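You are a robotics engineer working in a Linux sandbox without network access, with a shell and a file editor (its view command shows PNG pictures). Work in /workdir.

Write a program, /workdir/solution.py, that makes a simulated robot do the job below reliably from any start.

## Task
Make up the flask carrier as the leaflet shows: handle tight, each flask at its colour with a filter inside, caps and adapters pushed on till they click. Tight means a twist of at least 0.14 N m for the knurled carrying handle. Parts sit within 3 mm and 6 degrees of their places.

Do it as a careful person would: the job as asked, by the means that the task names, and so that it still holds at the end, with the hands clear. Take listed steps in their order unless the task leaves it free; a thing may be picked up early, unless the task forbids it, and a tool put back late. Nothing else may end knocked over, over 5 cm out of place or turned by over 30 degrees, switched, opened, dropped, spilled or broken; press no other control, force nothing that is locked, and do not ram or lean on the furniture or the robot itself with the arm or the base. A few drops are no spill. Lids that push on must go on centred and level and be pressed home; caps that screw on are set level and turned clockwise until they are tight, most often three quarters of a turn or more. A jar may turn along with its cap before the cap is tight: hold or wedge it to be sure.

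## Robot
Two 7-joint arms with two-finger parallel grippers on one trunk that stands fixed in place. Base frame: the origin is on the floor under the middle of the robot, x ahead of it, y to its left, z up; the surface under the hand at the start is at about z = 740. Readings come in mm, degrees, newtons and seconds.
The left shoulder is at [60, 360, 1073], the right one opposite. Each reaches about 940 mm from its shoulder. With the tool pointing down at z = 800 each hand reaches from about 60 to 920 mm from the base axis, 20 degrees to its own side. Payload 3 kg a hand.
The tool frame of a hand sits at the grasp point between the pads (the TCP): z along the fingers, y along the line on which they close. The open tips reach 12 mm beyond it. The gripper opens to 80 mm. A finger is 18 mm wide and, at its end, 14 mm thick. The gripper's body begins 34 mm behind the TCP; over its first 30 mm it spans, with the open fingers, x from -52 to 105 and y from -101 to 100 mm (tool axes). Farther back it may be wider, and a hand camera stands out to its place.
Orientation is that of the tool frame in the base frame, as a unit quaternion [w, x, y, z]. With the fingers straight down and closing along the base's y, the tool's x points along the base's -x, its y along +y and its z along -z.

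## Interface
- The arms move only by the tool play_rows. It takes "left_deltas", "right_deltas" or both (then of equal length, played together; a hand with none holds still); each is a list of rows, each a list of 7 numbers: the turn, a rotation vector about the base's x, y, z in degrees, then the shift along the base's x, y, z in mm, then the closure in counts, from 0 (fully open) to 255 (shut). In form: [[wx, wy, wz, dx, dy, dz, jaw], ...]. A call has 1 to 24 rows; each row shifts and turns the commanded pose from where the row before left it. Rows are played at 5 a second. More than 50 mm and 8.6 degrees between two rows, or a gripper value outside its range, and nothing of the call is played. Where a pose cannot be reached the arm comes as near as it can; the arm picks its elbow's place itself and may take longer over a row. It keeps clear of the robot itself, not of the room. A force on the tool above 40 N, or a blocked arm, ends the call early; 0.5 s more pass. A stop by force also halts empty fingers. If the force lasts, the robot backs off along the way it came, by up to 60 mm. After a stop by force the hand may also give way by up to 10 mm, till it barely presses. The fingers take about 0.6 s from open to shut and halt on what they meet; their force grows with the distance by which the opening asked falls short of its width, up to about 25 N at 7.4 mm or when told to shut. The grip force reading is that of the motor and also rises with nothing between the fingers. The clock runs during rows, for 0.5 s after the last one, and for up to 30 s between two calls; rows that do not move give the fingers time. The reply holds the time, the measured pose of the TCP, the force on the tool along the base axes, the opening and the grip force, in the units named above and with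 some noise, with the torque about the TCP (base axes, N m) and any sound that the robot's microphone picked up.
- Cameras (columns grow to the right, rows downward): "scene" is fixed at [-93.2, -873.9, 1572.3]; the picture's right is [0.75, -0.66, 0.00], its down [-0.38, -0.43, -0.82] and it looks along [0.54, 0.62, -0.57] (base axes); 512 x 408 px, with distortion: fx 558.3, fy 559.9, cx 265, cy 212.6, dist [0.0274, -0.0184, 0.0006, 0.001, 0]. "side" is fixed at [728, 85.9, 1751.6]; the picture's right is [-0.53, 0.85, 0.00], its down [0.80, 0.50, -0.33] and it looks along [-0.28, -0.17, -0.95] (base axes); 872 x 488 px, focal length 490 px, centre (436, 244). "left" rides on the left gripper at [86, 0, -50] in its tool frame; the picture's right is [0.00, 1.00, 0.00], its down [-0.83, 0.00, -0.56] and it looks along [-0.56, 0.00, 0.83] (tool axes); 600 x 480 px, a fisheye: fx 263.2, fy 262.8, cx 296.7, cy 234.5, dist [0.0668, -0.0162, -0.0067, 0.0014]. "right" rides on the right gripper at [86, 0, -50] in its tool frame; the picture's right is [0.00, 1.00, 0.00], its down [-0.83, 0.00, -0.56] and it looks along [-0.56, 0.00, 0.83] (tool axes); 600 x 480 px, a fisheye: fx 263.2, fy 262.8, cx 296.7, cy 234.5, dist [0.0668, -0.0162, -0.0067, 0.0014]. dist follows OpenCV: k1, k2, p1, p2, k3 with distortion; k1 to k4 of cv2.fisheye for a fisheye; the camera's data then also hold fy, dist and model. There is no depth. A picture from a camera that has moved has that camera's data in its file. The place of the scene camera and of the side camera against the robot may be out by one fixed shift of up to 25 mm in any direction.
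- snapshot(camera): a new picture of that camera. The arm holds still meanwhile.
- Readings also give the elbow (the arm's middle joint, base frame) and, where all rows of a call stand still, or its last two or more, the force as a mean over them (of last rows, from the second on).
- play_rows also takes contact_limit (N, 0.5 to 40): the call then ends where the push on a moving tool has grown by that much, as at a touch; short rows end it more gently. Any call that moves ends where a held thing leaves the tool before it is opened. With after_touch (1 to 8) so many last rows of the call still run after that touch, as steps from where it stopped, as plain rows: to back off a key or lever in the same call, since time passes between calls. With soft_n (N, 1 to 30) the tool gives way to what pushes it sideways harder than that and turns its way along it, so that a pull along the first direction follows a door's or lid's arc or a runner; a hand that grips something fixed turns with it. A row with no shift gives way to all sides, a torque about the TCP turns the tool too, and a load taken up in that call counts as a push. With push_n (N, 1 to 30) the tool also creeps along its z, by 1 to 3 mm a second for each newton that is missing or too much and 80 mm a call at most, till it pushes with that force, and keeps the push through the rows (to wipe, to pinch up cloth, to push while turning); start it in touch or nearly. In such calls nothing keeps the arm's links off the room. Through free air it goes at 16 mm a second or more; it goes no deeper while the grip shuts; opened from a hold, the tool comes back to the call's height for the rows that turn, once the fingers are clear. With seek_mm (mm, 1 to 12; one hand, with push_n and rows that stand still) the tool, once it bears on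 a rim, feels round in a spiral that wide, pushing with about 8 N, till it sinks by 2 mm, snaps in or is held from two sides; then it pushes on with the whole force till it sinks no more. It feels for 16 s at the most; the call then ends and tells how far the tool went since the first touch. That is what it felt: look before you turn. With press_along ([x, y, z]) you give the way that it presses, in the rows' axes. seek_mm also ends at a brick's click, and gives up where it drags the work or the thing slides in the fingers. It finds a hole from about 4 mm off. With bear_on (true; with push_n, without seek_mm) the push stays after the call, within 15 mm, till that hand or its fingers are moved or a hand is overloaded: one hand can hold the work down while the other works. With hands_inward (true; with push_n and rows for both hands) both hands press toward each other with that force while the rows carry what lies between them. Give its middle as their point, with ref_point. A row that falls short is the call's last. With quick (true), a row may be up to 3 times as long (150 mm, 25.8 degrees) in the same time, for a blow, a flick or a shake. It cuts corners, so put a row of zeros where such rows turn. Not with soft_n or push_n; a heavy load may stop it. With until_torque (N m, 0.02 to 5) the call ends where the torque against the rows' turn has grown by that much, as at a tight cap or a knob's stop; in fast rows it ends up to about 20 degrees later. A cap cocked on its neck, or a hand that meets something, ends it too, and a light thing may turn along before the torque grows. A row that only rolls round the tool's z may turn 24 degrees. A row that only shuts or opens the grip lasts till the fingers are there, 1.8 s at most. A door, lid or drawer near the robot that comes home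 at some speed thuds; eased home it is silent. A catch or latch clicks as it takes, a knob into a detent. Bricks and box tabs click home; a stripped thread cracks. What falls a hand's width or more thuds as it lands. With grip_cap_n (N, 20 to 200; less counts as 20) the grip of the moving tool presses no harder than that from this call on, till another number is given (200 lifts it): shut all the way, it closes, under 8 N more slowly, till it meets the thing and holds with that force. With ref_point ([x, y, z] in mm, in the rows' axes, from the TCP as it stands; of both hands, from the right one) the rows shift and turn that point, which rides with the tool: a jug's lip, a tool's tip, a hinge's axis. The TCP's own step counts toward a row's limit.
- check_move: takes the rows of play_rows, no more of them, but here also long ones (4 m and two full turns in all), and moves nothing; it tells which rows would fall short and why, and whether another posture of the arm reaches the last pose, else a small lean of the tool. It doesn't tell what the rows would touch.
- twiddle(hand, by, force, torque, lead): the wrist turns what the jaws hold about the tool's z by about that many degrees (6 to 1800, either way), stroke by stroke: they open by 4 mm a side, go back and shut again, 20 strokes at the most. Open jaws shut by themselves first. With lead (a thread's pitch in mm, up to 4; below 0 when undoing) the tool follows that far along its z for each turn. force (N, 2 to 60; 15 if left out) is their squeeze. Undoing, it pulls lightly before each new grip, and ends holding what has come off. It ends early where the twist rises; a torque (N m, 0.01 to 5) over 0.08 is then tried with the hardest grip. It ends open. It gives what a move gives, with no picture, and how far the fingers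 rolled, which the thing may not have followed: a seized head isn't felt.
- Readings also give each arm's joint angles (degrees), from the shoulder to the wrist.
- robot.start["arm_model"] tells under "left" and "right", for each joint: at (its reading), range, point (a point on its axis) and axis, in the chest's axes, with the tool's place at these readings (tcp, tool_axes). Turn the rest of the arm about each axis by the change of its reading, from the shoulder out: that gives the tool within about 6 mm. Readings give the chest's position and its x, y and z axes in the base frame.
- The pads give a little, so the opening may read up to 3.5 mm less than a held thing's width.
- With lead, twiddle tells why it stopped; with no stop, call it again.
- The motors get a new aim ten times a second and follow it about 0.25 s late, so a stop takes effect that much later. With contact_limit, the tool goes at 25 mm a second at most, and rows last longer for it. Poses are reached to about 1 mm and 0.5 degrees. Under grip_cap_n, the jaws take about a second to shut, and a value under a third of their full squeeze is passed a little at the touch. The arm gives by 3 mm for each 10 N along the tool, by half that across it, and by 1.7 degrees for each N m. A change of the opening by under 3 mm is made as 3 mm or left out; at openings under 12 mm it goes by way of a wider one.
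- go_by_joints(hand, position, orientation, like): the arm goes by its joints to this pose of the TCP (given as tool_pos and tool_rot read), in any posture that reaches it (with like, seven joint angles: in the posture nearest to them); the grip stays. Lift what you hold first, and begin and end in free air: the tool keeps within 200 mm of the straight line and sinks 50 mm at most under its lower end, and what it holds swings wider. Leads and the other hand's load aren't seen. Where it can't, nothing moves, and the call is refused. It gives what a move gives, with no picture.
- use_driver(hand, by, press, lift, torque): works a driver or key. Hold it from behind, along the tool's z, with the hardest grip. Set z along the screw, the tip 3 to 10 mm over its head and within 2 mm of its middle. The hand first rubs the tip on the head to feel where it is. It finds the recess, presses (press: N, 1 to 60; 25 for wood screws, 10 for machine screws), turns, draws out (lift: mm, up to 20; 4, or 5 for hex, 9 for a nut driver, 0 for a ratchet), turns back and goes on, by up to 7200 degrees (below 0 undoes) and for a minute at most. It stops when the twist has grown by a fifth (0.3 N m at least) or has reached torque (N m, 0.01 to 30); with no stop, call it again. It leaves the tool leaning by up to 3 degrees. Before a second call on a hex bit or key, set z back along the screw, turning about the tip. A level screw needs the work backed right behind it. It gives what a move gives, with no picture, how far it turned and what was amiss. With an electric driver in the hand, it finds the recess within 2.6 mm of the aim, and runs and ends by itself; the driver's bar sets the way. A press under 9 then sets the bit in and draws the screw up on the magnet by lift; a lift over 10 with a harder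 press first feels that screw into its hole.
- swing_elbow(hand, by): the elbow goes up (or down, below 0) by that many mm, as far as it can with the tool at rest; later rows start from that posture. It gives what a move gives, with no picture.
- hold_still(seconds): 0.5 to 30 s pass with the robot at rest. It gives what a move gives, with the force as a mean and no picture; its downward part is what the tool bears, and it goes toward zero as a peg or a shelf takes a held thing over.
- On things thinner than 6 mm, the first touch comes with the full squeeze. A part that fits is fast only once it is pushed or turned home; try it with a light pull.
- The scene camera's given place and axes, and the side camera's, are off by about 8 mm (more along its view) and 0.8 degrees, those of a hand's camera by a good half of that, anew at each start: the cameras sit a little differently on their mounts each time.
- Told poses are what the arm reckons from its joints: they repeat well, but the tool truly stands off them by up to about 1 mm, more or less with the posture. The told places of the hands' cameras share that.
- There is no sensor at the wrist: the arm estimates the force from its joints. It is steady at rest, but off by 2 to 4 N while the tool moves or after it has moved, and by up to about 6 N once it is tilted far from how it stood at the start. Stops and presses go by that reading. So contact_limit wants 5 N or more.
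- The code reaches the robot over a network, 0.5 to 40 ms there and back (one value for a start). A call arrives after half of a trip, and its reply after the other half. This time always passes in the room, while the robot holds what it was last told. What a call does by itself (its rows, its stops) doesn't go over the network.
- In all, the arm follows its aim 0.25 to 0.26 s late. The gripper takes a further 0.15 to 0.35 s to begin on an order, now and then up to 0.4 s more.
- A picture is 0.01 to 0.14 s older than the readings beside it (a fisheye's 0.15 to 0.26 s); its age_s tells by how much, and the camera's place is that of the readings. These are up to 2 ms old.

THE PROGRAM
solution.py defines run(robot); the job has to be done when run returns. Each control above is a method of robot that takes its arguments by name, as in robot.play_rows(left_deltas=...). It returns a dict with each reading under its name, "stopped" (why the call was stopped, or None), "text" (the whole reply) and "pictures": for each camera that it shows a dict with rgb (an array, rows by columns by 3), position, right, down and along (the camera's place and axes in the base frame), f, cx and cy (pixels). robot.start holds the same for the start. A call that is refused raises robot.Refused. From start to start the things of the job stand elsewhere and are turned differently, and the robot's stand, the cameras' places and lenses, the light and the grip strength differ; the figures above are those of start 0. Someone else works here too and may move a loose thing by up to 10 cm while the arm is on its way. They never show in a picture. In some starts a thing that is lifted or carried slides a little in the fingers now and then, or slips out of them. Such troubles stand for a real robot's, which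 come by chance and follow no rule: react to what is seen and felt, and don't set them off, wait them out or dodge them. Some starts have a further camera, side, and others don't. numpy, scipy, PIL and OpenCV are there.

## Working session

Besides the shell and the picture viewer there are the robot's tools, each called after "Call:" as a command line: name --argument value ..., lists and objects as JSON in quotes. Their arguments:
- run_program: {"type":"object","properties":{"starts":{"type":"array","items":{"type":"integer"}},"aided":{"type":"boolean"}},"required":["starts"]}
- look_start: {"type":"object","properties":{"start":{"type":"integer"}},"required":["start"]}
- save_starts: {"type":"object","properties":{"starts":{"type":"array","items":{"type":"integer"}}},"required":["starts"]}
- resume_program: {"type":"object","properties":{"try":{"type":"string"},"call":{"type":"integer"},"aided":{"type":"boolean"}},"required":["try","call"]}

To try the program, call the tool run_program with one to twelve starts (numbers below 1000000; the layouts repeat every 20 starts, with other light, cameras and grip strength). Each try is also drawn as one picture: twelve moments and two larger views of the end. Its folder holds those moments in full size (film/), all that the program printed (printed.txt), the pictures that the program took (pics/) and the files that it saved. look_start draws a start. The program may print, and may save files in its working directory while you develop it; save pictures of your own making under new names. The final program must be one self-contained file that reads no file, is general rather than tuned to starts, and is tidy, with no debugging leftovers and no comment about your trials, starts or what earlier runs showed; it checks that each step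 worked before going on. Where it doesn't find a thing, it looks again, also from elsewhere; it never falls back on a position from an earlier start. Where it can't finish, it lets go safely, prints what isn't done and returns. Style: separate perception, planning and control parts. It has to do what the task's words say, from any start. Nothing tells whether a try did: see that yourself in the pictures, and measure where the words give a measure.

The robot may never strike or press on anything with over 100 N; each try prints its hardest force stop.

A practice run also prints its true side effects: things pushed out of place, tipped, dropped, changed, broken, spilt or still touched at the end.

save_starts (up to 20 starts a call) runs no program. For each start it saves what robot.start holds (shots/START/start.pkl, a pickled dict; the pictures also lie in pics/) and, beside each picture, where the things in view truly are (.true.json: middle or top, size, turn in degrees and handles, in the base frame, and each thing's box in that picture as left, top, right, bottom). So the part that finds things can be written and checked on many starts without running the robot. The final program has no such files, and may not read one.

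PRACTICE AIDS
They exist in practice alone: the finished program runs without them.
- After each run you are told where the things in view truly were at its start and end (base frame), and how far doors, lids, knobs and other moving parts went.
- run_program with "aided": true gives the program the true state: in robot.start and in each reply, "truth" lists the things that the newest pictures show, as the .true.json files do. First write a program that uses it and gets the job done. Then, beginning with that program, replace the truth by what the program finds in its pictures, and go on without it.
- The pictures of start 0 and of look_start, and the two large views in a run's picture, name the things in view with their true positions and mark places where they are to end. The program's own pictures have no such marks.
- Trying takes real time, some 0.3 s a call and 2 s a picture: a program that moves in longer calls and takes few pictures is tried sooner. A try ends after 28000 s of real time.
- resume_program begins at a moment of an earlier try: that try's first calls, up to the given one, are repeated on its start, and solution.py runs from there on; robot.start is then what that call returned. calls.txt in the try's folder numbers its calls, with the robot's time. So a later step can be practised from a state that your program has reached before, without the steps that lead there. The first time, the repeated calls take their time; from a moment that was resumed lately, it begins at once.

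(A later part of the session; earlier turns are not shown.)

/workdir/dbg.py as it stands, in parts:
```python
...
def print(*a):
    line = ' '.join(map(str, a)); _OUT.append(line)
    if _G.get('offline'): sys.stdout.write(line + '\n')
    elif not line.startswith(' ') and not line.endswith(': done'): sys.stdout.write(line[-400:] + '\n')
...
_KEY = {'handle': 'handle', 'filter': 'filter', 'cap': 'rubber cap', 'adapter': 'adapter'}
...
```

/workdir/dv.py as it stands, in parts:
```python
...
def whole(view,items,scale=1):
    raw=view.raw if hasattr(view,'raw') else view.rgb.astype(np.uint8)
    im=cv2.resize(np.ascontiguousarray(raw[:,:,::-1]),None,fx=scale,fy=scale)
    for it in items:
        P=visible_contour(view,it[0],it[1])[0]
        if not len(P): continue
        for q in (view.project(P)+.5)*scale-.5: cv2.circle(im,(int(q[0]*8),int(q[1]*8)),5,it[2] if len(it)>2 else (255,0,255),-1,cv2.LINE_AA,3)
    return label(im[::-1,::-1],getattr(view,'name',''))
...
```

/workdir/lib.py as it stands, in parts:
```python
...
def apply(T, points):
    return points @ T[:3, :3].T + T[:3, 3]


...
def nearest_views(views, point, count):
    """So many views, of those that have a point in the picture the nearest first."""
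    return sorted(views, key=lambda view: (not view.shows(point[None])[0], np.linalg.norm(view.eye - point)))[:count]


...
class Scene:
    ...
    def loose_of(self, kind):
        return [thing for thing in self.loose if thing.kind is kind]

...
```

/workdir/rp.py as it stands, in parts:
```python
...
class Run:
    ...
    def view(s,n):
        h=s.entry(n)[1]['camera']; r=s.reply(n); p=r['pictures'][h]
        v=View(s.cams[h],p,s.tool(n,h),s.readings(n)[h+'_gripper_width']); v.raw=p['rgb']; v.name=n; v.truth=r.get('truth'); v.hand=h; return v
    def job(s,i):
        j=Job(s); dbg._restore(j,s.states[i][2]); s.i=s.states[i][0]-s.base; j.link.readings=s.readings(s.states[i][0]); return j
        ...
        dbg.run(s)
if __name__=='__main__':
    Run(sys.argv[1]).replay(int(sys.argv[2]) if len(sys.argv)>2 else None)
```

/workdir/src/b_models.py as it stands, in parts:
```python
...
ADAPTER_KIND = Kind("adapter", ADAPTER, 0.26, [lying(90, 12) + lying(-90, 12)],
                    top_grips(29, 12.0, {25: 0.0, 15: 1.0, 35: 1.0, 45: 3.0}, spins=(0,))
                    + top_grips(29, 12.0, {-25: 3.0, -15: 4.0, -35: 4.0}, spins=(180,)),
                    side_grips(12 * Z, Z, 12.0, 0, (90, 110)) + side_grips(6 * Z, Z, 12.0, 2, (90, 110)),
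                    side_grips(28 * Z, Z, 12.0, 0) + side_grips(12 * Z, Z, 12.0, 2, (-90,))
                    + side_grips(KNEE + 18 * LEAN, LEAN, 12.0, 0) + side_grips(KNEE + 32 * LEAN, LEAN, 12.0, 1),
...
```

Call:
run_program --starts '[42,43,44,48,49,50,51,52,53,54,55,56]' --aided true

```text
start 42: the program ran to its end; ended at 99 s after 54 calls; force stops 0; side effects: none; picture: runs/019_start42/film.png
truly, at the start (base frame, mm): flask carrier middle [633.0, -36.0, 758.0], turned 28.0 degrees; red-taped flask middle [755.0, 207.0, 799.0], turned -100.0 degrees; white filter insert middle [545.0, -269.0, 753.0], turned -90.0 degrees; blue-taped flask middle [690.0, 219.0, 799.0], turned -100.0 degrees; white filter insert middle [545.0, -340.0, 753.0], turned -90.0 degrees; yellow-taped flask middle [740.0, 125.0, 799.0], turned -100.0 degrees; white filter insert middle [623.0, -239.0, 753.0], turned 100.0 degrees; green-taped flask middle [675.0, 137.0, 799.0], turned -100.0 degrees; white filter insert middle [622.0, -302.0, 753.0], turned -112.0 degrees; knurled carrying handle middle [762.0, -305.0, 824.0], turned -90.0 degrees; brown rubber cap middle [554.0, 244.0, 769.0], turned -100.0 degrees; angled steel adapter middle [722.0, -223.0, 751.0], turned 95.0 degrees; brown rubber cap middle [517.0, 114.0, 767.0], turned 134.0 degrees; angled steel adapter middle [680.0, -347.0, 790.0], turned -90.0 degrees; brown rubber cap middle [625.0, 283.0, 767.0], turned -97.0 degrees; angled steel adapter middle [807.0, -239.0, 749.0], turned -160.0 degrees
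truly, at the end (base frame, mm): flask carrier middle [633.0, -36.0, 758.0], turned 28.0 degrees; red-taped flask middle [755.0, 207.0, 799.0], turned -100.0 degrees; white filter insert middle [545.0, -269.0, 753.0], turned -90.0 degrees; blue-taped flask middle [690.0, 219.0, 799.0], turned -100.0 degrees; white filter insert middle [545.0, -340.0, 753.0], turned -90.0 degrees; yellow-taped flask middle [740.0, 125.0, 799.0], turned -100.0 degrees; white filter insert middle [623.0, -239.0, 753.0], turned 100.0 degrees; green-taped flask middle [675.0, 137.0, 799.0], turned -100.0 degrees; white filter insert middle [622.0, -302.0, 753.0], turned -112.0 degrees; knurled carrying handle middle [762.0, -305.0, 824.0], turned -90.0 degrees; brown rubber cap middle [554.0, 244.0, 769.0], turned -100.0 degrees; angled steel adapter middle [722.0, -223.0, 751.0], turned 95.0 degrees; brown rubber cap middle [517.0, 114.0, 767.0], turned 134.0 degrees; angled steel adapter middle [680.0, -347.0, 790.0], turned -90.0 degrees; brown rubber cap middle [625.0, 283.0, 767.0], turned -97.0 degrees; angled steel adapter middle [807.0, -239.0, 749.0], turned -160.0 degrees
Stopping: enough
Not done: handle, red flask at red, blue flask at blue, yellow flask at yellow, green flask at green, filter at red, filter at blue, filter at yellow, filter at green, cap at red, cap at blue, cap at yellow, cap at green, adapter at red, adapter at blue, adapter at yellow, adapter at green

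start 43: the program ran to its end; ended at 98 s after 60 calls; force stops 0; side effects: none; picture: runs/019_start43/film.png
truly, at the start (base frame, mm): flask carrier middle [554.0, -20.0, 758.0], turned 57.0 degrees; red-taped flask middle [743.0, 303.0, 793.0], turned -77.0 degrees; white filter insert middle [454.0, -225.0, 753.0], turned -87.0 degrees; blue-taped flask middle [586.0, 292.0, 799.0], turned -90.0 degrees; white filter insert middle [458.0, -297.0, 753.0], turned -87.0 degrees; yellow-taped flask middle [652.0, 208.0, 799.0], turned -90.0 degrees; white filter insert middle [514.0, -222.0, 753.0], turned -87.0 degrees; green-taped flask middle [586.0, 208.0, 799.0], turned -90.0 degrees; white filter insert middle [534.0, -277.0, 753.0], turned 20.0 degrees; knurled carrying handle middle [673.0, -249.0, 824.0], turned -87.0 degrees; brown rubber cap middle [448.0, 292.0, 769.0], turned -90.0 degrees; angled steel adapter middle [589.0, -212.0, 790.0], turned -87.0 degrees; brown rubber cap middle [419.0, 226.0, 769.0], turned -89.0 degrees; angled steel adapter middle [597.0, -347.0, 749.0], turned -118.0 degrees; brown rubber cap middle [520.0, 343.0, 767.0], turned -75.0 degrees; angled steel adapter middle [651.0, -208.0, 790.0], turned -87.0 degrees
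truly, at the end (base frame, mm): flask carrier middle [554.0, -20.0, 758.0], turned 57.0 degrees; red-taped flask middle [743.0, 303.0, 793.0], turned -77.0 degrees; white filter insert middle [454.0, -225.0, 753.0], turned -87.0 degrees; blue-taped flask middle [586.0, 292.0, 799.0], turned -90.0 degrees; white filter insert middle [458.0, -297.0, 753.0], turned -87.0 degrees; yellow-taped flask middle [652.0, 208.0, 799.0], turned -90.0 degrees; white filter insert middle [514.0, -222.0, 753.0], turned -87.0 degrees; green-taped flask middle [586.0, 208.0, 799.0], turned -90.0 degrees; white filter insert middle [534.0, -277.0, 753.0], turned 20.0 degrees; knurled carrying handle middle [673.0, -249.0, 824.0], turned -87.0 degrees; brown rubber cap middle [448.0, 292.0, 769.0], turned -90.0 degrees; angled steel adapter middle [589.0, -212.0, 790.0], turned -87.0 degrees; brown rubber cap middle [419.0, 226.0, 769.0], turned -89.0 degrees; angled steel adapter middle [597.0, -347.0, 749.0], turned -118.0 degrees; brown rubber cap middle [520.0, 343.0, 767.0], turned -75.0 degrees; angled steel adapter middle [651.0, -208.0, 790.0], turned -87.0 degrees
Stopping: enough
Not done: handle, red flask at red, blue flask at blue, yellow flask at yellow, green flask at green, filter at red, filter at blue, filter at yellow, filter at green, cap at red, cap at blue, cap at yellow, cap at green, adapter at red, adapter at blue, adapter at yellow, adapter at green

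start 44: the program ran to its end; ended at 97 s after 60 calls; force stops 0; side effects: none; picture: runs/019_start44/film.png
truly, at the start (base frame, mm): flask carrier middle [546.0, 7.0, 758.0], turned 7.0 degrees; red-taped flask middle [663.0, 328.0, 799.0], turned -91.0 degrees; white filter insert middle [440.0, -165.0, 753.0], turned -93.0 degrees; blue-taped flask middle [597.0, 329.0, 799.0], turned -91.0 degrees; white filter insert middle [436.0, -236.0, 753.0], turned -93.0 degrees; yellow-taped flask middle [662.0, 244.0, 799.0], turned -91.0 degrees; white filter insert middle [493.0, -124.0, 752.0], turned 31.0 degrees; green-taped flask middle [596.0, 245.0, 799.0], turned -91.0 degrees; white filter insert middle [491.0, -288.0, 751.0], turned 26.0 degrees; knurled carrying handle middle [655.0, -213.0, 824.0], turned -93.0 degrees; brown rubber cap middle [459.0, 331.0, 769.0], turned -91.0 degrees; angled steel adapter middle [576.0, -167.0, 790.0], turned -93.0 degrees; brown rubber cap middle [458.0, 247.0, 769.0], turned -91.0 degrees; angled steel adapter middle [571.0, -250.0, 790.0], turned -93.0 degrees; brown rubber cap middle [527.0, 330.0, 769.0], turned -91.0 degrees; angled steel adapter middle [638.0, -170.0, 790.0], turned -93.0 degrees
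truly, at the end (base frame, mm): flask carrier middle [546.0, 7.0, 758.0], turned 7.0 degrees; red-taped flask middle [663.0, 328.0, 799.0], turned -91.0 degrees; white filter insert middle [440.0, -165.0, 753.0], turned -93.0 degrees; blue-taped flask middle [597.0, 329.0, 799.0], turned -91.0 degrees; white filter insert middle [436.0, -236.0, 753.0], turned -93.0 degrees; yellow-taped flask middle [662.0, 244.0, 799.0], turned -91.0 degrees; white filter insert middle [493.0, -124.0, 752.0], turned 31.0 degrees; green-taped flask middle [596.0, 245.0, 799.0], turned -91.0 degrees; white filter insert middle [491.0, -288.0, 751.0], turned 26.0 degrees; knurled carrying handle middle [655.0, -213.0, 824.0], turned -93.0 degrees; brown rubber cap middle [459.0, 331.0, 769.0], turned -91.0 degrees; angled steel adapter middle [576.0, -167.0, 790.0], turned -93.0 degrees; brown rubber cap middle [458.0, 247.0, 769.0], turned -91.0 degrees; angled steel adapter middle [571.0, -250.0, 790.0], turned -93.0 degrees; brown rubber cap middle [527.0, 330.0, 769.0], turned -91.0 degrees; angled steel adapter middle [638.0, -170.0, 790.0], turned -93.0 degrees
Stopping: enough
Not done: handle, red flask at red, blue flask at blue, yellow flask at yellow, green flask at green, filter at red, filter at blue, filter at yellow, filter at green, cap at red, cap at blue, cap at yellow, cap at green, adapter at red, adapter at blue, adapter at yellow, adapter at green

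start 48: the program ran to its end; ended at 94 s after 54 calls; force stops 0; side effects: none; picture: runs/019_start48/film.png
truly, at the start (base frame, mm): flask carrier middle [654.0, 8.0, 758.0], turned -41.0 degrees; red-taped flask middle [816.0, 284.0, 793.0], turned 19.0 degrees; white filter insert middle [545.0, -169.0, 753.0], turned -90.0 degrees; blue-taped flask middle [686.0, 342.0, 799.0], turned -90.0 degrees; white filter insert middle [545.0, -240.0, 753.0], turned -90.0 degrees; yellow-taped flask middle [752.0, 258.0, 799.0], turned -90.0 degrees; white filter insert middle [605.0, -169.0, 753.0], turned -90.0 degrees; green-taped flask middle [686.0, 258.0, 799.0], turned -90.0 degrees; white filter insert middle [567.0, -291.0, 750.0], turned -41.0 degrees; knurled carrying handle middle [762.0, -205.0, 824.0], turned -90.0 degrees; brown rubber cap middle [548.0, 342.0, 769.0], turned -90.0 degrees; angled steel adapter middle [680.0, -163.0, 790.0], turned -90.0 degrees; brown rubber cap middle [548.0, 234.0, 769.0], turned -22.0 degrees; angled steel adapter middle [680.0, -247.0, 790.0], turned -90.0 degrees; brown rubber cap middle [616.0, 342.0, 769.0], turned -90.0 degrees; angled steel adapter middle [778.0, -155.0, 751.0], turned -136.0 degrees
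truly, at the end (base frame, mm): flask carrier middle [654.0, 8.0, 758.0], turned -41.0 degrees; red-taped flask middle [816.0, 284.0, 793.0], turned 19.0 degrees; white filter insert middle [545.0, -169.0, 753.0], turned -90.0 degrees; blue-taped flask middle [686.0, 342.0, 799.0], turned -90.0 degrees; white filter insert middle [545.0, -240.0, 753.0], turned -90.0 degrees; yellow-taped flask middle [752.0, 258.0, 799.0], turned -90.0 degrees; white filter insert middle [605.0, -169.0, 753.0], turned -90.0 degrees; green-taped flask middle [686.0, 258.0, 799.0], turned -90.0 degrees; white filter insert middle [567.0, -291.0, 750.0], turned -41.0 degrees; knurled carrying handle middle [762.0, -205.0, 824.0], turned -90.0 degrees; brown rubber cap middle [548.0, 342.0, 769.0], turned -90.0 degrees; angled steel adapter middle [680.0, -163.0, 790.0], turned -90.0 degrees; brown rubber cap middle [548.0, 234.0, 769.0], turned -22.0 degrees; angled steel adapter middle [680.0, -247.0, 790.0], turned -90.0 degrees; brown rubber cap middle [616.0, 342.0, 769.0], turned -90.0 degrees; angled steel adapter middle [778.0, -155.0, 751.0], turned -136.0 degrees
Stopping: enough
Not done: handle, red flask at red, blue flask at blue, yellow flask at yellow, green flask at green, filter at red, filter at blue, filter at yellow, filter at green, cap at red, cap at blue, cap at yellow, cap at green, adapter at red, adapter at blue, adapter at yellow, adapter at green

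start 49: the program ran to its end; ended at 99 s after 60 calls; force stops 0; side effects: none; picture: runs/019_start49/film.png
truly, at the start (base frame, mm): flask carrier middle [525.0, -67.0, 758.0], turned 9.0 degrees; red-taped flask middle [652.0, 292.0, 799.0], turned -90.0 degrees; white filter insert middle [439.0, -223.0, 753.0], turned -85.0 degrees; blue-taped flask middle [586.0, 292.0, 799.0], turned -90.0 degrees; white filter insert middle [445.0, -294.0, 753.0], turned -85.0 degrees; yellow-taped flask middle [652.0, 208.0, 799.0], turned -90.0 degrees; white filter insert middle [498.0, -217.0, 753.0], turned -85.0 degrees; green-taped flask middle [586.0, 208.0, 799.0], turned -90.0 degrees; white filter insert middle [511.0, -313.0, 753.0], turned 122.0 degrees; knurled carrying handle middle [658.0, -239.0, 824.0], turned -85.0 degrees; brown rubber cap middle [448.0, 292.0, 769.0], turned -90.0 degrees; angled steel adapter middle [573.0, -204.0, 790.0], turned -85.0 degrees; brown rubber cap middle [429.0, 189.0, 769.0], turned -14.0 degrees; angled steel adapter middle [578.0, -325.0, 753.0], turned -81.0 degrees; brown rubber cap middle [517.0, 348.0, 766.0], turned 56.0 degrees; angled steel adapter middle [635.0, -199.0, 790.0], turned -85.0 degrees
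truly, at the end (base frame, mm): flask carrier middle [525.0, -67.0, 758.0], turned 9.0 degrees; red-taped flask middle [652.0, 292.0, 799.0], turned -90.0 degrees; white filter insert middle [439.0, -223.0, 753.0], turned -85.0 degrees; blue-taped flask middle [586.0, 292.0, 799.0], turned -90.0 degrees; white filter insert middle [445.0, -294.0, 753.0], turned -85.0 degrees; yellow-taped flask middle [652.0, 208.0, 799.0], turned -90.0 degrees; white filter insert middle [498.0, -217.0, 753.0], turned -85.0 degrees; green-taped flask middle [586.0, 208.0, 799.0], turned -90.0 degrees; white filter insert middle [511.0, -313.0, 753.0], turned 122.0 degrees; knurled carrying handle middle [658.0, -239.0, 824.0], turned -85.0 degrees; brown rubber cap middle [448.0, 292.0, 769.0], turned -90.0 degrees; angled steel adapter middle [573.0, -204.0, 790.0], turned -85.0 degrees; brown rubber cap middle [429.0, 189.0, 769.0], turned -14.0 degrees; angled steel adapter middle [578.0, -325.0, 753.0], turned -81.0 degrees; brown rubber cap middle [517.0, 348.0, 766.0], turned 56.0 degrees; angled steel adapter middle [635.0, -199.0, 790.0], turned -85.0 degrees
Stopping: enough
Not done: handle, red flask at red, blue flask at blue, yellow flask at yellow, green flask at green, filter at red, filter at blue, filter at yellow, filter at green, cap at red, cap at blue, cap at yellow, cap at green, adapter at red, adapter at blue, adapter at yellow, adapter at green

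start 50: the program ran to its end; ended at 154 s after 89 calls; force stops 0; side effects: none; picture: runs/019_start50/film.png
truly, at the start (base frame, mm): flask carrier middle [463.0, 44.0, 758.0], turned 143.0 degrees; red-taped flask middle [647.0, 343.0, 793.0], turned -67.0 degrees; white filter insert middle [345.0, -169.0, 753.0], turned -90.0 degrees; blue-taped flask middle [486.0, 342.0, 799.0], turned -90.0 degrees; white filter insert middle [345.0, -241.0, 753.0], turned -90.0 degrees; yellow-taped flask middle [552.0, 258.0, 799.0], turned -90.0 degrees; white filter insert middle [336.0, -293.0, 750.0], turned 104.0 degrees; green-taped flask middle [486.0, 258.0, 799.0], turned -90.0 degrees; white filter insert middle [407.0, -190.0, 753.0], turned 1.0 degrees; knurled carrying handle middle [562.0, -205.0, 824.0], turned -90.0 degrees; brown rubber cap middle [348.0, 376.0, 769.0], turned -114.0 degrees; angled steel adapter middle [480.0, -163.0, 790.0], turned -90.0 degrees; brown rubber cap middle [301.0, 214.0, 766.0], turned 139.0 degrees; angled steel adapter middle [480.0, -247.0, 790.0], turned -90.0 degrees; brown rubber cap middle [422.0, 394.0, 767.0], turned 93.0 degrees; angled steel adapter middle [542.0, -163.0, 790.0], turned -90.0 degrees
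truly, at the end (base frame, mm): flask carrier middle [463.0, 44.0, 758.0], turned 143.0 degrees; red-taped flask middle [647.0, 343.0, 793.0], turned -67.0 degrees; white filter insert middle [345.0, -169.0, 753.0], turned -90.0 degrees; blue-taped flask middle [486.0, 342.0, 799.0], turned -90.0 degrees; white filter insert middle [345.0, -241.0, 753.0], turned -90.0 degrees; yellow-taped flask middle [552.0, 258.0, 799.0], turned -90.0 degrees; white filter insert middle [336.0, -293.0, 750.0], turned 104.0 degrees; green-taped flask middle [486.0, 258.0, 799.0], turned -90.0 degrees; white filter insert middle [407.0, -190.0, 753.0], turned 1.0 degrees; knurled carrying handle middle [562.0, -205.0, 824.0], turned -90.0 degrees; brown rubber cap middle [348.0, 376.0, 769.0], turned -114.0 degrees; angled steel adapter middle [480.0, -163.0, 790.0], turned -90.0 degrees; brown rubber cap middle [301.0, 214.0, 766.0], turned 139.0 degrees; angled steel adapter middle [480.0, -247.0, 790.0], turned -90.0 degrees; brown rubber cap middle [422.0, 394.0, 767.0], turned 93.0 degrees; angled steel adapter middle [542.0, -163.0, 790.0], turned -90.0 degrees
Stopping: enough
Not done: handle, red flask at red, blue flask at blue, yellow flask at yellow, green flask at green, filter at red, filter at blue, filter at yellow, filter at green, cap at red, cap at blue, cap at yellow, cap at green, adapter at red, adapter at blue, adapter at yellow, adapter at green

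start 51: the program ran to its end; ended at 102 s after 60 calls; force stops 0; side effects: none; picture: runs/019_start51/film.png
truly, at the start (base frame, mm): flask carrier middle [548.0, -69.0, 758.0], turned 143.0 degrees; red-taped flask middle [740.0, 194.0, 793.0], turned 127.0 degrees; white filter insert middle [442.0, -331.0, 753.0], turned -90.0 degrees; blue-taped flask middle [586.0, 192.0, 799.0], turned -90.0 degrees; white filter insert middle [441.0, -403.0, 753.0], turned -90.0 degrees; yellow-taped flask middle [652.0, 108.0, 799.0], turned -90.0 degrees; white filter insert middle [502.0, -332.0, 753.0], turned -90.0 degrees; green-taped flask middle [586.0, 108.0, 799.0], turned -90.0 degrees; white filter insert middle [513.0, -421.0, 753.0], turned -104.0 degrees; knurled carrying handle middle [659.0, -369.0, 824.0], turned -90.0 degrees; brown rubber cap middle [448.0, 192.0, 769.0], turned -90.0 degrees; angled steel adapter middle [637.0, -242.0, 749.0], turned 136.0 degrees; brown rubber cap middle [417.0, 97.0, 769.0], turned -167.0 degrees; angled steel adapter middle [577.0, -410.0, 790.0], turned -90.0 degrees; brown rubber cap middle [516.0, 192.0, 769.0], turned -90.0 degrees; angled steel adapter middle [682.0, -284.0, 749.0], turned 70.0 degrees
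truly, at the end (base frame, mm): flask carrier middle [548.0, -69.0, 758.0], turned 143.0 degrees; red-taped flask middle [740.0, 194.0, 793.0], turned 127.0 degrees; white filter insert middle [442.0, -331.0, 753.0], turned -90.0 degrees; blue-taped flask middle [586.0, 192.0, 799.0], turned -90.0 degrees; white filter insert middle [441.0, -403.0, 753.0], turned -90.0 degrees; yellow-taped flask middle [652.0, 108.0, 799.0], turned -90.0 degrees; white filter insert middle [502.0, -332.0, 753.0], turned -90.0 degrees; green-taped flask middle [586.0, 108.0, 799.0], turned -90.0 degrees; white filter insert middle [513.0, -421.0, 753.0], turned -104.0 degrees; knurled carrying handle middle [659.0, -369.0, 824.0], turned -90.0 degrees; brown rubber cap middle [448.0, 192.0, 769.0], turned -90.0 degrees; angled steel adapter middle [637.0, -242.0, 749.0], turned 136.0 degrees; brown rubber cap middle [417.0, 97.0, 769.0], turned -167.0 degrees; angled steel adapter middle [577.0, -410.0, 790.0], turned -90.0 degrees; brown rubber cap middle [516.0, 192.0, 769.0], turned -90.0 degrees; angled steel adapter middle [682.0, -284.0, 749.0], turned 70.0 degrees
Stopping: enough
Not done: handle, red flask at red, blue flask at blue, yellow flask at yellow, green flask at green, filter at red, filter at blue, filter at yellow, filter at green, cap at red, cap at blue, cap at yellow, cap at green, adapter at red, adapter at blue, adapter at yellow, adapter at green

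start 52: the program ran to its end; ended at 78 s after 54 calls; force stops 0; side effects: none; picture: runs/019_start52/film.png
truly, at the start (base frame, mm): flask carrier middle [652.0, 40.0, 758.0], turned -88.0 degrees; red-taped flask middle [752.0, 321.0, 799.0], turned -92.0 degrees; white filter insert middle [545.0, -169.0, 753.0], turned -90.0 degrees; blue-taped flask middle [686.0, 324.0, 799.0], turned -92.0 degrees; white filter insert middle [545.0, -240.0, 753.0], turned -90.0 degrees; yellow-taped flask middle [748.0, 237.0, 799.0], turned -92.0 degrees; white filter insert middle [552.0, -289.0, 751.0], turned -109.0 degrees; green-taped flask middle [682.0, 240.0, 799.0], turned -92.0 degrees; white filter insert middle [609.0, -142.0, 753.0], turned -103.0 degrees; knurled carrying handle middle [762.0, -205.0, 824.0], turned -90.0 degrees; brown rubber cap middle [548.0, 329.0, 769.0], turned -92.0 degrees; angled steel adapter middle [680.0, -163.0, 790.0], turned -90.0 degrees; brown rubber cap middle [499.0, 233.0, 767.0], turned 119.0 degrees; angled steel adapter middle [680.0, -247.0, 790.0], turned -90.0 degrees; brown rubber cap middle [616.0, 327.0, 769.0], turned -92.0 degrees; angled steel adapter middle [742.0, -163.0, 790.0], turned -90.0 degrees
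truly, at the end (base frame, mm): flask carrier middle [652.0, 40.0, 758.0], turned -88.0 degrees; red-taped flask middle [752.0, 321.0, 799.0], turned -92.0 degrees; white filter insert middle [545.0, -169.0, 753.0], turned -90.0 degrees; blue-taped flask middle [686.0, 324.0, 799.0], turned -92.0 degrees; white filter insert middle [545.0, -240.0, 753.0], turned -90.0 degrees; yellow-taped flask middle [748.0, 237.0, 799.0], turned -92.0 degrees; white filter insert middle [552.0, -289.0, 751.0], turned -109.0 degrees; green-taped flask middle [682.0, 240.0, 799.0], turned -92.0 degrees; white filter insert middle [609.0, -142.0, 753.0], turned -103.0 degrees; knurled carrying handle middle [762.0, -205.0, 824.0], turned -90.0 degrees; brown rubber cap middle [548.0, 329.0, 769.0], turned -92.0 degrees; angled steel adapter middle [680.0, -163.0, 790.0], turned -90.0 degrees; brown rubber cap middle [499.0, 233.0, 767.0], turned 119.0 degrees; angled steel adapter middle [680.0, -247.0, 790.0], turned -90.0 degrees; brown rubber cap middle [616.0, 327.0, 769.0], turned -92.0 degrees; angled steel adapter middle [742.0, -163.0, 790.0], turned -90.0 degrees
Stopping: enough
Not done: handle, red flask at red, blue flask at blue, yellow flask at yellow, green flask at green, filter at red, filter at blue, filter at yellow, filter at green, cap at red, cap at blue, cap at yellow, cap at green, adapter at red, adapter at blue, adapter at yellow, adapter at green

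start 53: the program ran to its end; ended at 100 s after 60 calls; force stops 0; side effects: none; picture: runs/019_start53/film.png
truly, at the start (base frame, mm): flask carrier middle [596.0, -89.0, 758.0], turned 0.0 degrees; red-taped flask middle [798.0, 280.0, 793.0], turned 139.0 degrees; white filter insert middle [495.0, -269.0, 753.0], turned -90.0 degrees; blue-taped flask middle [650.0, 233.0, 799.0], turned -89.0 degrees; white filter insert middle [495.0, -341.0, 753.0], turned -90.0 degrees; yellow-taped flask middle [717.0, 150.0, 799.0], turned -89.0 degrees; white filter insert middle [587.0, -218.0, 750.0], turned -41.0 degrees; green-taped flask middle [651.0, 149.0, 799.0], turned -89.0 degrees; white filter insert middle [555.0, -340.0, 753.0], turned -90.0 degrees; knurled carrying handle middle [712.0, -305.0, 824.0], turned -90.0 degrees; brown rubber cap middle [512.0, 232.0, 769.0], turned -89.0 degrees; angled steel adapter middle [630.0, -263.0, 790.0], turned -90.0 degrees; brown rubber cap middle [499.0, 159.0, 769.0], turned 86.0 degrees; angled steel adapter middle [630.0, -347.0, 790.0], turned -90.0 degrees; brown rubber cap middle [580.0, 232.0, 769.0], turned -89.0 degrees; angled steel adapter middle [732.0, -238.0, 749.0], turned 37.0 degrees
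truly, at the end (base frame, mm): flask carrier middle [596.0, -89.0, 758.0], turned 0.0 degrees; red-taped flask middle [798.0, 280.0, 793.0], turned 139.0 degrees; white filter insert middle [495.0, -269.0, 753.0], turned -90.0 degrees; blue-taped flask middle [650.0, 233.0, 799.0], turned -89.0 degrees; white filter insert middle [495.0, -341.0, 753.0], turned -90.0 degrees; yellow-taped flask middle [717.0, 150.0, 799.0], turned -89.0 degrees; white filter insert middle [587.0, -218.0, 750.0], turned -41.0 degrees; green-taped flask middle [651.0, 149.0, 799.0], turned -89.0 degrees; white filter insert middle [555.0, -340.0, 753.0], turned -90.0 degrees; knurled carrying handle middle [712.0, -305.0, 824.0], turned -90.0 degrees; brown rubber cap middle [512.0, 232.0, 769.0], turned -89.0 degrees; angled steel adapter middle [630.0, -263.0, 790.0], turned -90.0 degrees; brown rubber cap middle [499.0, 159.0, 769.0], turned 86.0 degrees; angled steel adapter middle [630.0, -347.0, 790.0], turned -90.0 degrees; brown rubber cap middle [580.0, 232.0, 769.0], turned -89.0 degrees; angled steel adapter middle [732.0, -238.0, 749.0], turned 37.0 degrees
Stopping: enough
Not done: handle, red flask at red, blue flask at blue, yellow flask at yellow, green flask at green, filter at red, filter at blue, filter at yellow, filter at green, cap at red, cap at blue, cap at yellow, cap at green, adapter at red, adapter at blue, adapter at yellow, adapter at green

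start 54: the program ran to its end; ended at 99 s after 60 calls; force stops 0; side effects: none; picture: runs/019_start54/film.png
truly, at the start (base frame, mm): flask carrier middle [570.0, 10.0, 758.0], turned -160.0 degrees; red-taped flask middle [774.0, 224.0, 793.0], turned -58.0 degrees; white filter insert middle [495.0, -269.0, 753.0], turned -90.0 degrees; blue-taped flask middle [636.0, 242.0, 799.0], turned -90.0 degrees; white filter insert middle [495.0, -341.0, 753.0], turned -90.0 degrees; yellow-taped flask middle [702.0, 158.0, 799.0], turned -90.0 degrees; white filter insert middle [555.0, -269.0, 753.0], turned -90.0 degrees; green-taped flask middle [636.0, 158.0, 799.0], turned -90.0 degrees; white filter insert middle [555.0, -341.0, 753.0], turned -90.0 degrees; knurled carrying handle middle [712.0, -305.0, 824.0], turned -90.0 degrees; brown rubber cap middle [498.0, 242.0, 769.0], turned -90.0 degrees; angled steel adapter middle [630.0, -263.0, 790.0], turned -90.0 degrees; brown rubber cap middle [498.0, 158.0, 769.0], turned -90.0 degrees; angled steel adapter middle [630.0, -347.0, 790.0], turned -90.0 degrees; brown rubber cap middle [566.0, 242.0, 769.0], turned -90.0 degrees; angled steel adapter middle [740.0, -261.0, 749.0], turned 21.0 degrees
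truly, at the end (base frame, mm): flask carrier middle [570.0, 10.0, 758.0], turned -160.0 degrees; red-taped flask middle [774.0, 224.0, 793.0], turned -58.0 degrees; white filter insert middle [495.0, -269.0, 753.0], turned -90.0 degrees; blue-taped flask middle [636.0, 242.0, 799.0], turned -90.0 degrees; white filter insert middle [495.0, -341.0, 753.0], turned -90.0 degrees; yellow-taped flask middle [702.0, 158.0, 799.0], turned -90.0 degrees; white filter insert middle [555.0, -269.0, 753.0], turned -90.0 degrees; green-taped flask middle [636.0, 158.0, 799.0], turned -90.0 degrees; white filter insert middle [555.0, -341.0, 753.0], turned -90.0 degrees; knurled carrying handle middle [712.0, -305.0, 824.0], turned -90.0 degrees; brown rubber cap middle [498.0, 242.0, 769.0], turned -90.0 degrees; angled steel adapter middle [630.0, -263.0, 790.0], turned -90.0 degrees; brown rubber cap middle [498.0, 158.0, 769.0], turned -90.0 degrees; angled steel adapter middle [630.0, -347.0, 790.0], turned -90.0 degrees; brown rubber cap middle [566.0, 242.0, 769.0], turned -90.0 degrees; angled steel adapter middle [740.0, -261.0, 749.0], turned 21.0 degrees
Stopping: enough
Not done: handle, red flask at red, blue flask at blue, yellow flask at yellow, green flask at green, filter at red, filter at blue, filter at yellow, filter at green, cap at red, cap at blue, cap at yellow, cap at green, adapter at red, adapter at blue, adapter at yellow, adapter at green

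start 55: the program ran to its end; ended at 98 s after 54 calls; force stops 0; side effects: none; picture: runs/019_start55/film.png
truly, at the start (base frame, mm): flask carrier middle [662.0, -62.0, 758.0], turned 171.0 degrees; red-taped flask middle [766.0, 202.0, 799.0], turned -88.0 degrees; white filter insert middle [528.0, -324.0, 753.0], turned -87.0 degrees; blue-taped flask middle [700.0, 200.0, 799.0], turned -88.0 degrees; white filter insert middle [531.0, -395.0, 753.0], turned -87.0 degrees; yellow-taped flask middle [769.0, 118.0, 799.0], turned -88.0 degrees; white filter insert middle [667.0, -437.0, 751.0], turned -101.0 degrees; green-taped flask middle [703.0, 116.0, 799.0], turned -88.0 degrees; white filter insert middle [591.0, -392.0, 753.0], turned -87.0 degrees; knurled carrying handle middle [746.0, -348.0, 824.0], turned -87.0 degrees; brown rubber cap middle [562.0, 196.0, 769.0], turned -88.0 degrees; angled steel adapter middle [662.0, -310.0, 790.0], turned -87.0 degrees; brown rubber cap middle [553.0, 95.0, 769.0], turned -112.0 degrees; angled steel adapter middle [667.0, -394.0, 790.0], turned -87.0 degrees; brown rubber cap middle [630.0, 198.0, 769.0], turned -88.0 degrees; angled steel adapter middle [738.0, -226.0, 749.0], turned 68.0 degrees
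truly, at the end (base frame, mm): flask carrier middle [662.0, -62.0, 758.0], turned 171.0 degrees; red-taped flask middle [766.0, 202.0, 799.0], turned -88.0 degrees; white filter insert middle [528.0, -324.0, 753.0], turned -87.0 degrees; blue-taped flask middle [700.0, 200.0, 799.0], turned -88.0 degrees; white filter insert middle [531.0, -395.0, 753.0], turned -87.0 degrees; yellow-taped flask middle [769.0, 118.0, 799.0], turned -88.0 degrees; white filter insert middle [667.0, -437.0, 751.0], turned -101.0 degrees; green-taped flask middle [703.0, 116.0, 799.0], turned -88.0 degrees; white filter insert middle [591.0, -392.0, 753.0], turned -87.0 degrees; knurled carrying handle middle [746.0, -348.0, 824.0], turned -87.0 degrees; brown rubber cap middle [562.0, 196.0, 769.0], turned -88.0 degrees; angled steel adapter middle [662.0, -310.0, 790.0], turned -87.0 degrees; brown rubber cap middle [553.0, 95.0, 769.0], turned -112.0 degrees; angled steel adapter middle [667.0, -394.0, 790.0], turned -87.0 degrees; brown rubber cap middle [630.0, 198.0, 769.0], turned -88.0 degrees; angled steel adapter middle [738.0, -226.0, 749.0], turned 68.0 degrees
Stopping: enough
Not done: handle, red flask at red, blue flask at blue, yellow flask at yellow, green flask at green, filter at red, filter at blue, filter at yellow, filter at green, cap at red, cap at blue, cap at yellow, cap at green, adapter at red, adapter at blue, adapter at yellow, adapter at green

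start 56: the program ran to its end; ended at 101 s after 60 calls; force stops 0; side effects: none; picture: runs/019_start56/film.png
truly, at the start (base frame, mm): flask carrier middle [581.0, -36.0, 758.0], turned 90.0 degrees; red-taped flask middle [702.0, 242.0, 799.0], turned -90.0 degrees; white filter insert middle [495.0, -269.0, 753.0], turned -90.0 degrees; blue-taped flask middle [636.0, 242.0, 799.0], turned -90.0 degrees; white filter insert middle [495.0, -341.0, 753.0], turned -90.0 degrees; yellow-taped flask middle [702.0, 158.0, 799.0], turned -90.0 degrees; white filter insert middle [564.0, -313.0, 753.0], turned -64.0 degrees; green-taped flask middle [636.0, 158.0, 799.0], turned -90.0 degrees; white filter insert middle [631.0, -391.0, 750.0], turned 92.0 degrees; knurled carrying handle middle [712.0, -305.0, 824.0], turned -90.0 degrees; brown rubber cap middle [498.0, 242.0, 769.0], turned -90.0 degrees; angled steel adapter middle [608.0, -222.0, 753.0], turned 105.0 degrees; brown rubber cap middle [479.0, 134.0, 769.0], turned 161.0 degrees; angled steel adapter middle [630.0, -347.0, 790.0], turned -90.0 degrees; brown rubber cap middle [566.0, 242.0, 769.0], turned -90.0 degrees; angled steel adapter middle [711.0, -239.0, 752.0], turned 46.0 degrees
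truly, at the end (base frame, mm): flask carrier middle [581.0, -36.0, 758.0], turned 90.0 degrees; red-taped flask middle [702.0, 242.0, 799.0], turned -90.0 degrees; white filter insert middle [495.0, -269.0, 753.0], turned -90.0 degrees; blue-taped flask middle [636.0, 242.0, 799.0], turned -90.0 degrees; white filter insert middle [495.0, -341.0, 753.0], turned -90.0 degrees; yellow-taped flask middle [702.0, 158.0, 799.0], turned -90.0 degrees; white filter insert middle [564.0, -313.0, 753.0], turned -64.0 degrees; green-taped flask middle [636.0, 158.0, 799.0], turned -90.0 degrees; white filter insert middle [631.0, -391.0, 750.0], turned 92.0 degrees; knurled carrying handle middle [712.0, -305.0, 824.0], turned -90.0 degrees; brown rubber cap middle [498.0, 242.0, 769.0], turned -90.0 degrees; angled steel adapter middle [608.0, -222.0, 753.0], turned 105.0 degrees; brown rubber cap middle [479.0, 134.0, 769.0], turned 161.0 degrees; angled steel adapter middle [630.0, -347.0, 790.0], turned -90.0 degrees; brown rubber cap middle [566.0, 242.0, 769.0], turned -90.0 degrees; angled steel adapter middle [711.0, -239.0, 752.0], turned 46.0 degrees
Stopping: enough
Not done: handle, red flask at red, blue flask at blue, yellow flask at yellow, green flask at green, filter at red, filter at blue, filter at yellow, filter at green, cap at red, cap at blue, cap at yellow, cap at green, adapter at red, adapter at blue, adapter at yellow, adapter at green
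```

```bash
cd /workdir && cat > t20.py <<'EOF'
from rp import *
def truth(R):
    out=[]
    for r in [R.start]+[e[2] for e in R.log if isinstance(e[2],dict)]:
        for t in r.get('truth') or []:
            if not any(u['name']==t['name'] and np.linalg.norm(np.array(u['centre'])-t['centre'])<5 for u in out): out.append(t)
    return out
def compare(sc,T,verbose=True):
    s=''; left=[t for t in T if 'carrier' not in t['name']]
    for th in sc.loose:
        key=dbg._KEY.get(th.kind.name,th.kind.name.replace(' flask','-taped'))
        c=[t for t in left if key in t['name'] and np.linalg.norm(th.middle-t['centre'])<12]
        if not c: s+=f' FALSE {th.kind.name}{th.middle}'; continue
        left.remove(c[0]); e=th.middle-c[0]['centre']
        if np.linalg.norm(e)>3 or abs(th.tilt-c[0]['tilt'])>6: s+=f" off {th.kind.name}{e} tilt {th.tilt:.0f}/{c[0]['tilt']}"
    return s+''.join(f" MISSED {t['name']}{t['centre']} tilt {t['tilt']}" for t in left)
if __name__=='__main__':
  for d in sorted(glob.glob('runs/'+sys.argv[1])):
    R=Run(os.path.basename(d)); T=truth(R); sc=R.job(0).scene
    print(d,len(T),len(sc.loose),compare(sc,T))
EOF
python3 t20.py '01[89]_*'; grep -h "check\|discover\|go_by" runs/019*/debug.txt | cut -c1-200; grep -c "discover" runs/019*/debug.txt
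```

```text
runs/018_start40 16 17  off adapter[1.5 2.6 1.6] tilt 89/90 FALSE adapter[ 676.1 -325.6  748.2] FALSE cap[516.1 213.6 766.7]
runs/018_start45 16 17  FALSE adapter[ 742.5 -246.6  788.8] FALSE cap[621.7 249.3 768.1]
runs/019_start42 16 17  FALSE adapter[ 779.4 -373.7  748.8] FALSE cap[606.1 148.7 767.8]
runs/019_start43 16 17  FALSE adapter[ 655.8 -291.9  788.6] FALSE cap[520.5 220.6 767.5]
runs/019_start44 16 17  FALSE adapter[ 665.8 -305.2  748.6] off filter[ 0.7  1.  -1.3] tilt 19/27 FALSE cap[526.  245.6 767.5]
runs/019_start48 16 17  FALSE adapter[ 742.7 -246.5  788.6] FALSE adapter[852.1 -85.5 752. ] FALSE cap[616.5 257.6 767.3] MISSED angled steel adapter[778.0, -155.0, 751.0] tilt 89
runs/019_start49 16 17  FALSE adapter[ 643.  -281.8  788.4] off adapter[ 0.8  2.  -2.2] tilt 102/104 FALSE cap[509.6 173.5 765.9]
runs/019_start50 16 16  FALSE cap[416.5 258.1 767. ]
runs/019_start51 16 17  FALSE adapter[ 639.9 -448.3  750.8] off cap[-0.4 -0.2 -3.1] tilt 1/0 FALSE cap[515.3 107.6 766.4]
runs/019_start52 16 17  FALSE adapter[ 742.7 -246.3  788.8] FALSE cap[612.6 242.5 767.9]
runs/019_start53 16 17  FALSE adapter[ 693.8 -346.5  788.4] off adapter[ 2.2  0.  -2.3] tilt 93/92 FALSE cap[582.1 148.2 767.4]
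runs/019_start54 16 17  FALSE adapter[ 691.9 -346.5  788.3] FALSE cap[567.  157.5 767.4]
runs/019_start55 16 17  FALSE adapter[ 744.  -447.6  746.6] FALSE cap[632.  113.9 767.4]
runs/019_start56 16 17  FALSE adapter[ 693.6 -347.8  788.8] FALSE cap[565.8 157.2 767.1]
   #29 t33 discover adapter False 3 19s
   #69 t107 discover adapter False 3 9s
   #78 t125 discover adapter False 3 8s
   #87 t144 discover adapter False 3 6s
runs/019_start42/debug.txt:0
runs/019_start43/debug.txt:0
runs/019_start44/debug.txt:0
runs/019_start48/debug.txt:0
runs/019_start49/debug.txt:0
runs/019_start50/debug.txt:4
runs/019_start51/debug.txt:0
runs/019_start52/debug.txt:0
runs/019_start53/debug.txt:0
runs/019_start54/debug.txt:0
runs/019_start55/debug.txt:0
runs/019_start56/debug.txt:0
```

```bash
cd /workdir && cat > t21.py <<'EOF'
from rp import *
ims=[]
for name in sys.argv[1:]:
    R=Run(name); sc=R.job(0).scene
    vs=[R.view(n) for n in R.snaps[:9]]; vs=[v for v in vs if v.hand=='right']
    vs=nearest_views(vs,apply(sc.tray.pose,np.array([110,0,0.])),3)
    ims.append(np.hstack([whole(v,[(t.shape,t.pose) for t in sc.loose_of(ADAPTER_KIND)]) for v in vs]))
im=np.vstack(ims); print(im.shape); cv2.imwrite('v/a.png',im[:,:,::-1])
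EOF
sed -n 1,40p dv.py; python3 t21.py 019_start48 019_start50
```

```text
import sys, time, pickle, glob
import lib
from lib import *
from dev_common import shots, label, grid as mosaic, truth as layout_truth
np.set_printoptions(precision=1,suppress=True,linewidth=170)
NOM=pose((86,0,-50),np.column_stack([[0,1,0],unit(np.array([-.8272,0,-.5619])),unit(np.array([-.5619,0,.8272]))]))
def mkviews(S,opening=80):
    cams={};V={}
    for n,(_,c,p,r) in S.items():
        if c in('left','right'):
            cam=cams.setdefault(c,None) or Camera(p); cams[c]=cam
            told=pose(p['position'],Rotation.from_matrix(np.column_stack([p['right'],p['down'],p['along']])).as_matrix())
            V[n]=View(cam,p,told@inverse(NOM),opening.get(n,80) if isinstance(opening,dict) else opening); V[n].raw=p['rgb']; V[n].hand=c; V[n].name=n
    return cams,V
def crop(view,items,half=60,scale=3,centre=None,gain=True,mask=False):
    """items: list of (shape,T[,colour]); crop round first"""
    sh,T=items[0][:2]
    c=apply(T,sh.middle) if centre is None else centre
    uv=view.project(c); hp=half*263/np.linalg.norm(c-view.eye); s=scale*60/hp
    n=int(2*60*scale)
    M=np.array([[-s,0,n/2+s*uv[0]],[0,-s,n/2+s*uv[1]]])
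    raw=view.raw if hasattr(view,'raw') else view.rgb.astype(np.uint8)
    im=cv2.warpAffine(np.ascontiguousarray(raw[:,:,::-1]),M,(n,n),flags=cv2.INTER_CUBIC)
    if gain: im=(255*(im/max(1,np.percentile(im,99.5))).clip(0,1)**.7).astype(np.uint8)
    for it in items:
        P=visible_contour(view,it[0],it[1])[0]
        if not len(P): continue
        for q in view.project(P)@M[:,:2].T+M[:,2]:
            cv2.circle(im,(int(q[0]*8),int(q[1]*8)),8,it[2] if len(it)>2 else (255,0,255),-1,cv2.LINE_AA,3)
    return label(im,getattr(view,'name',''))
def whole(view,items,scale=1):
    raw=view.raw if hasattr(view,'raw') else view.rgb.astype(np.uint8)
    im=cv2.resize(np.ascontiguousarray(raw[:,:,::-1]),None,fx=scale,fy=scale)
    for it in items:
        P=visible_contour(view,it[0],it[1])[0]
        if not len(P): continue
        for q in (view.project(P)+.5)*scale-.5: cv2.circle(im,(int(q[0]*8),int(q[1]*8)),5,it[2] if len(it)>2 else (255,0,255),-1,cv2.LINE_AA,3)
    return label(im[::-1,::-1],getattr(view,'name',''))
def tpose(t,h):
    return pose(np.array(t['centre'])-h/2*Z,turn(Z,t['yaw']))
(960, 1800, 3)
```

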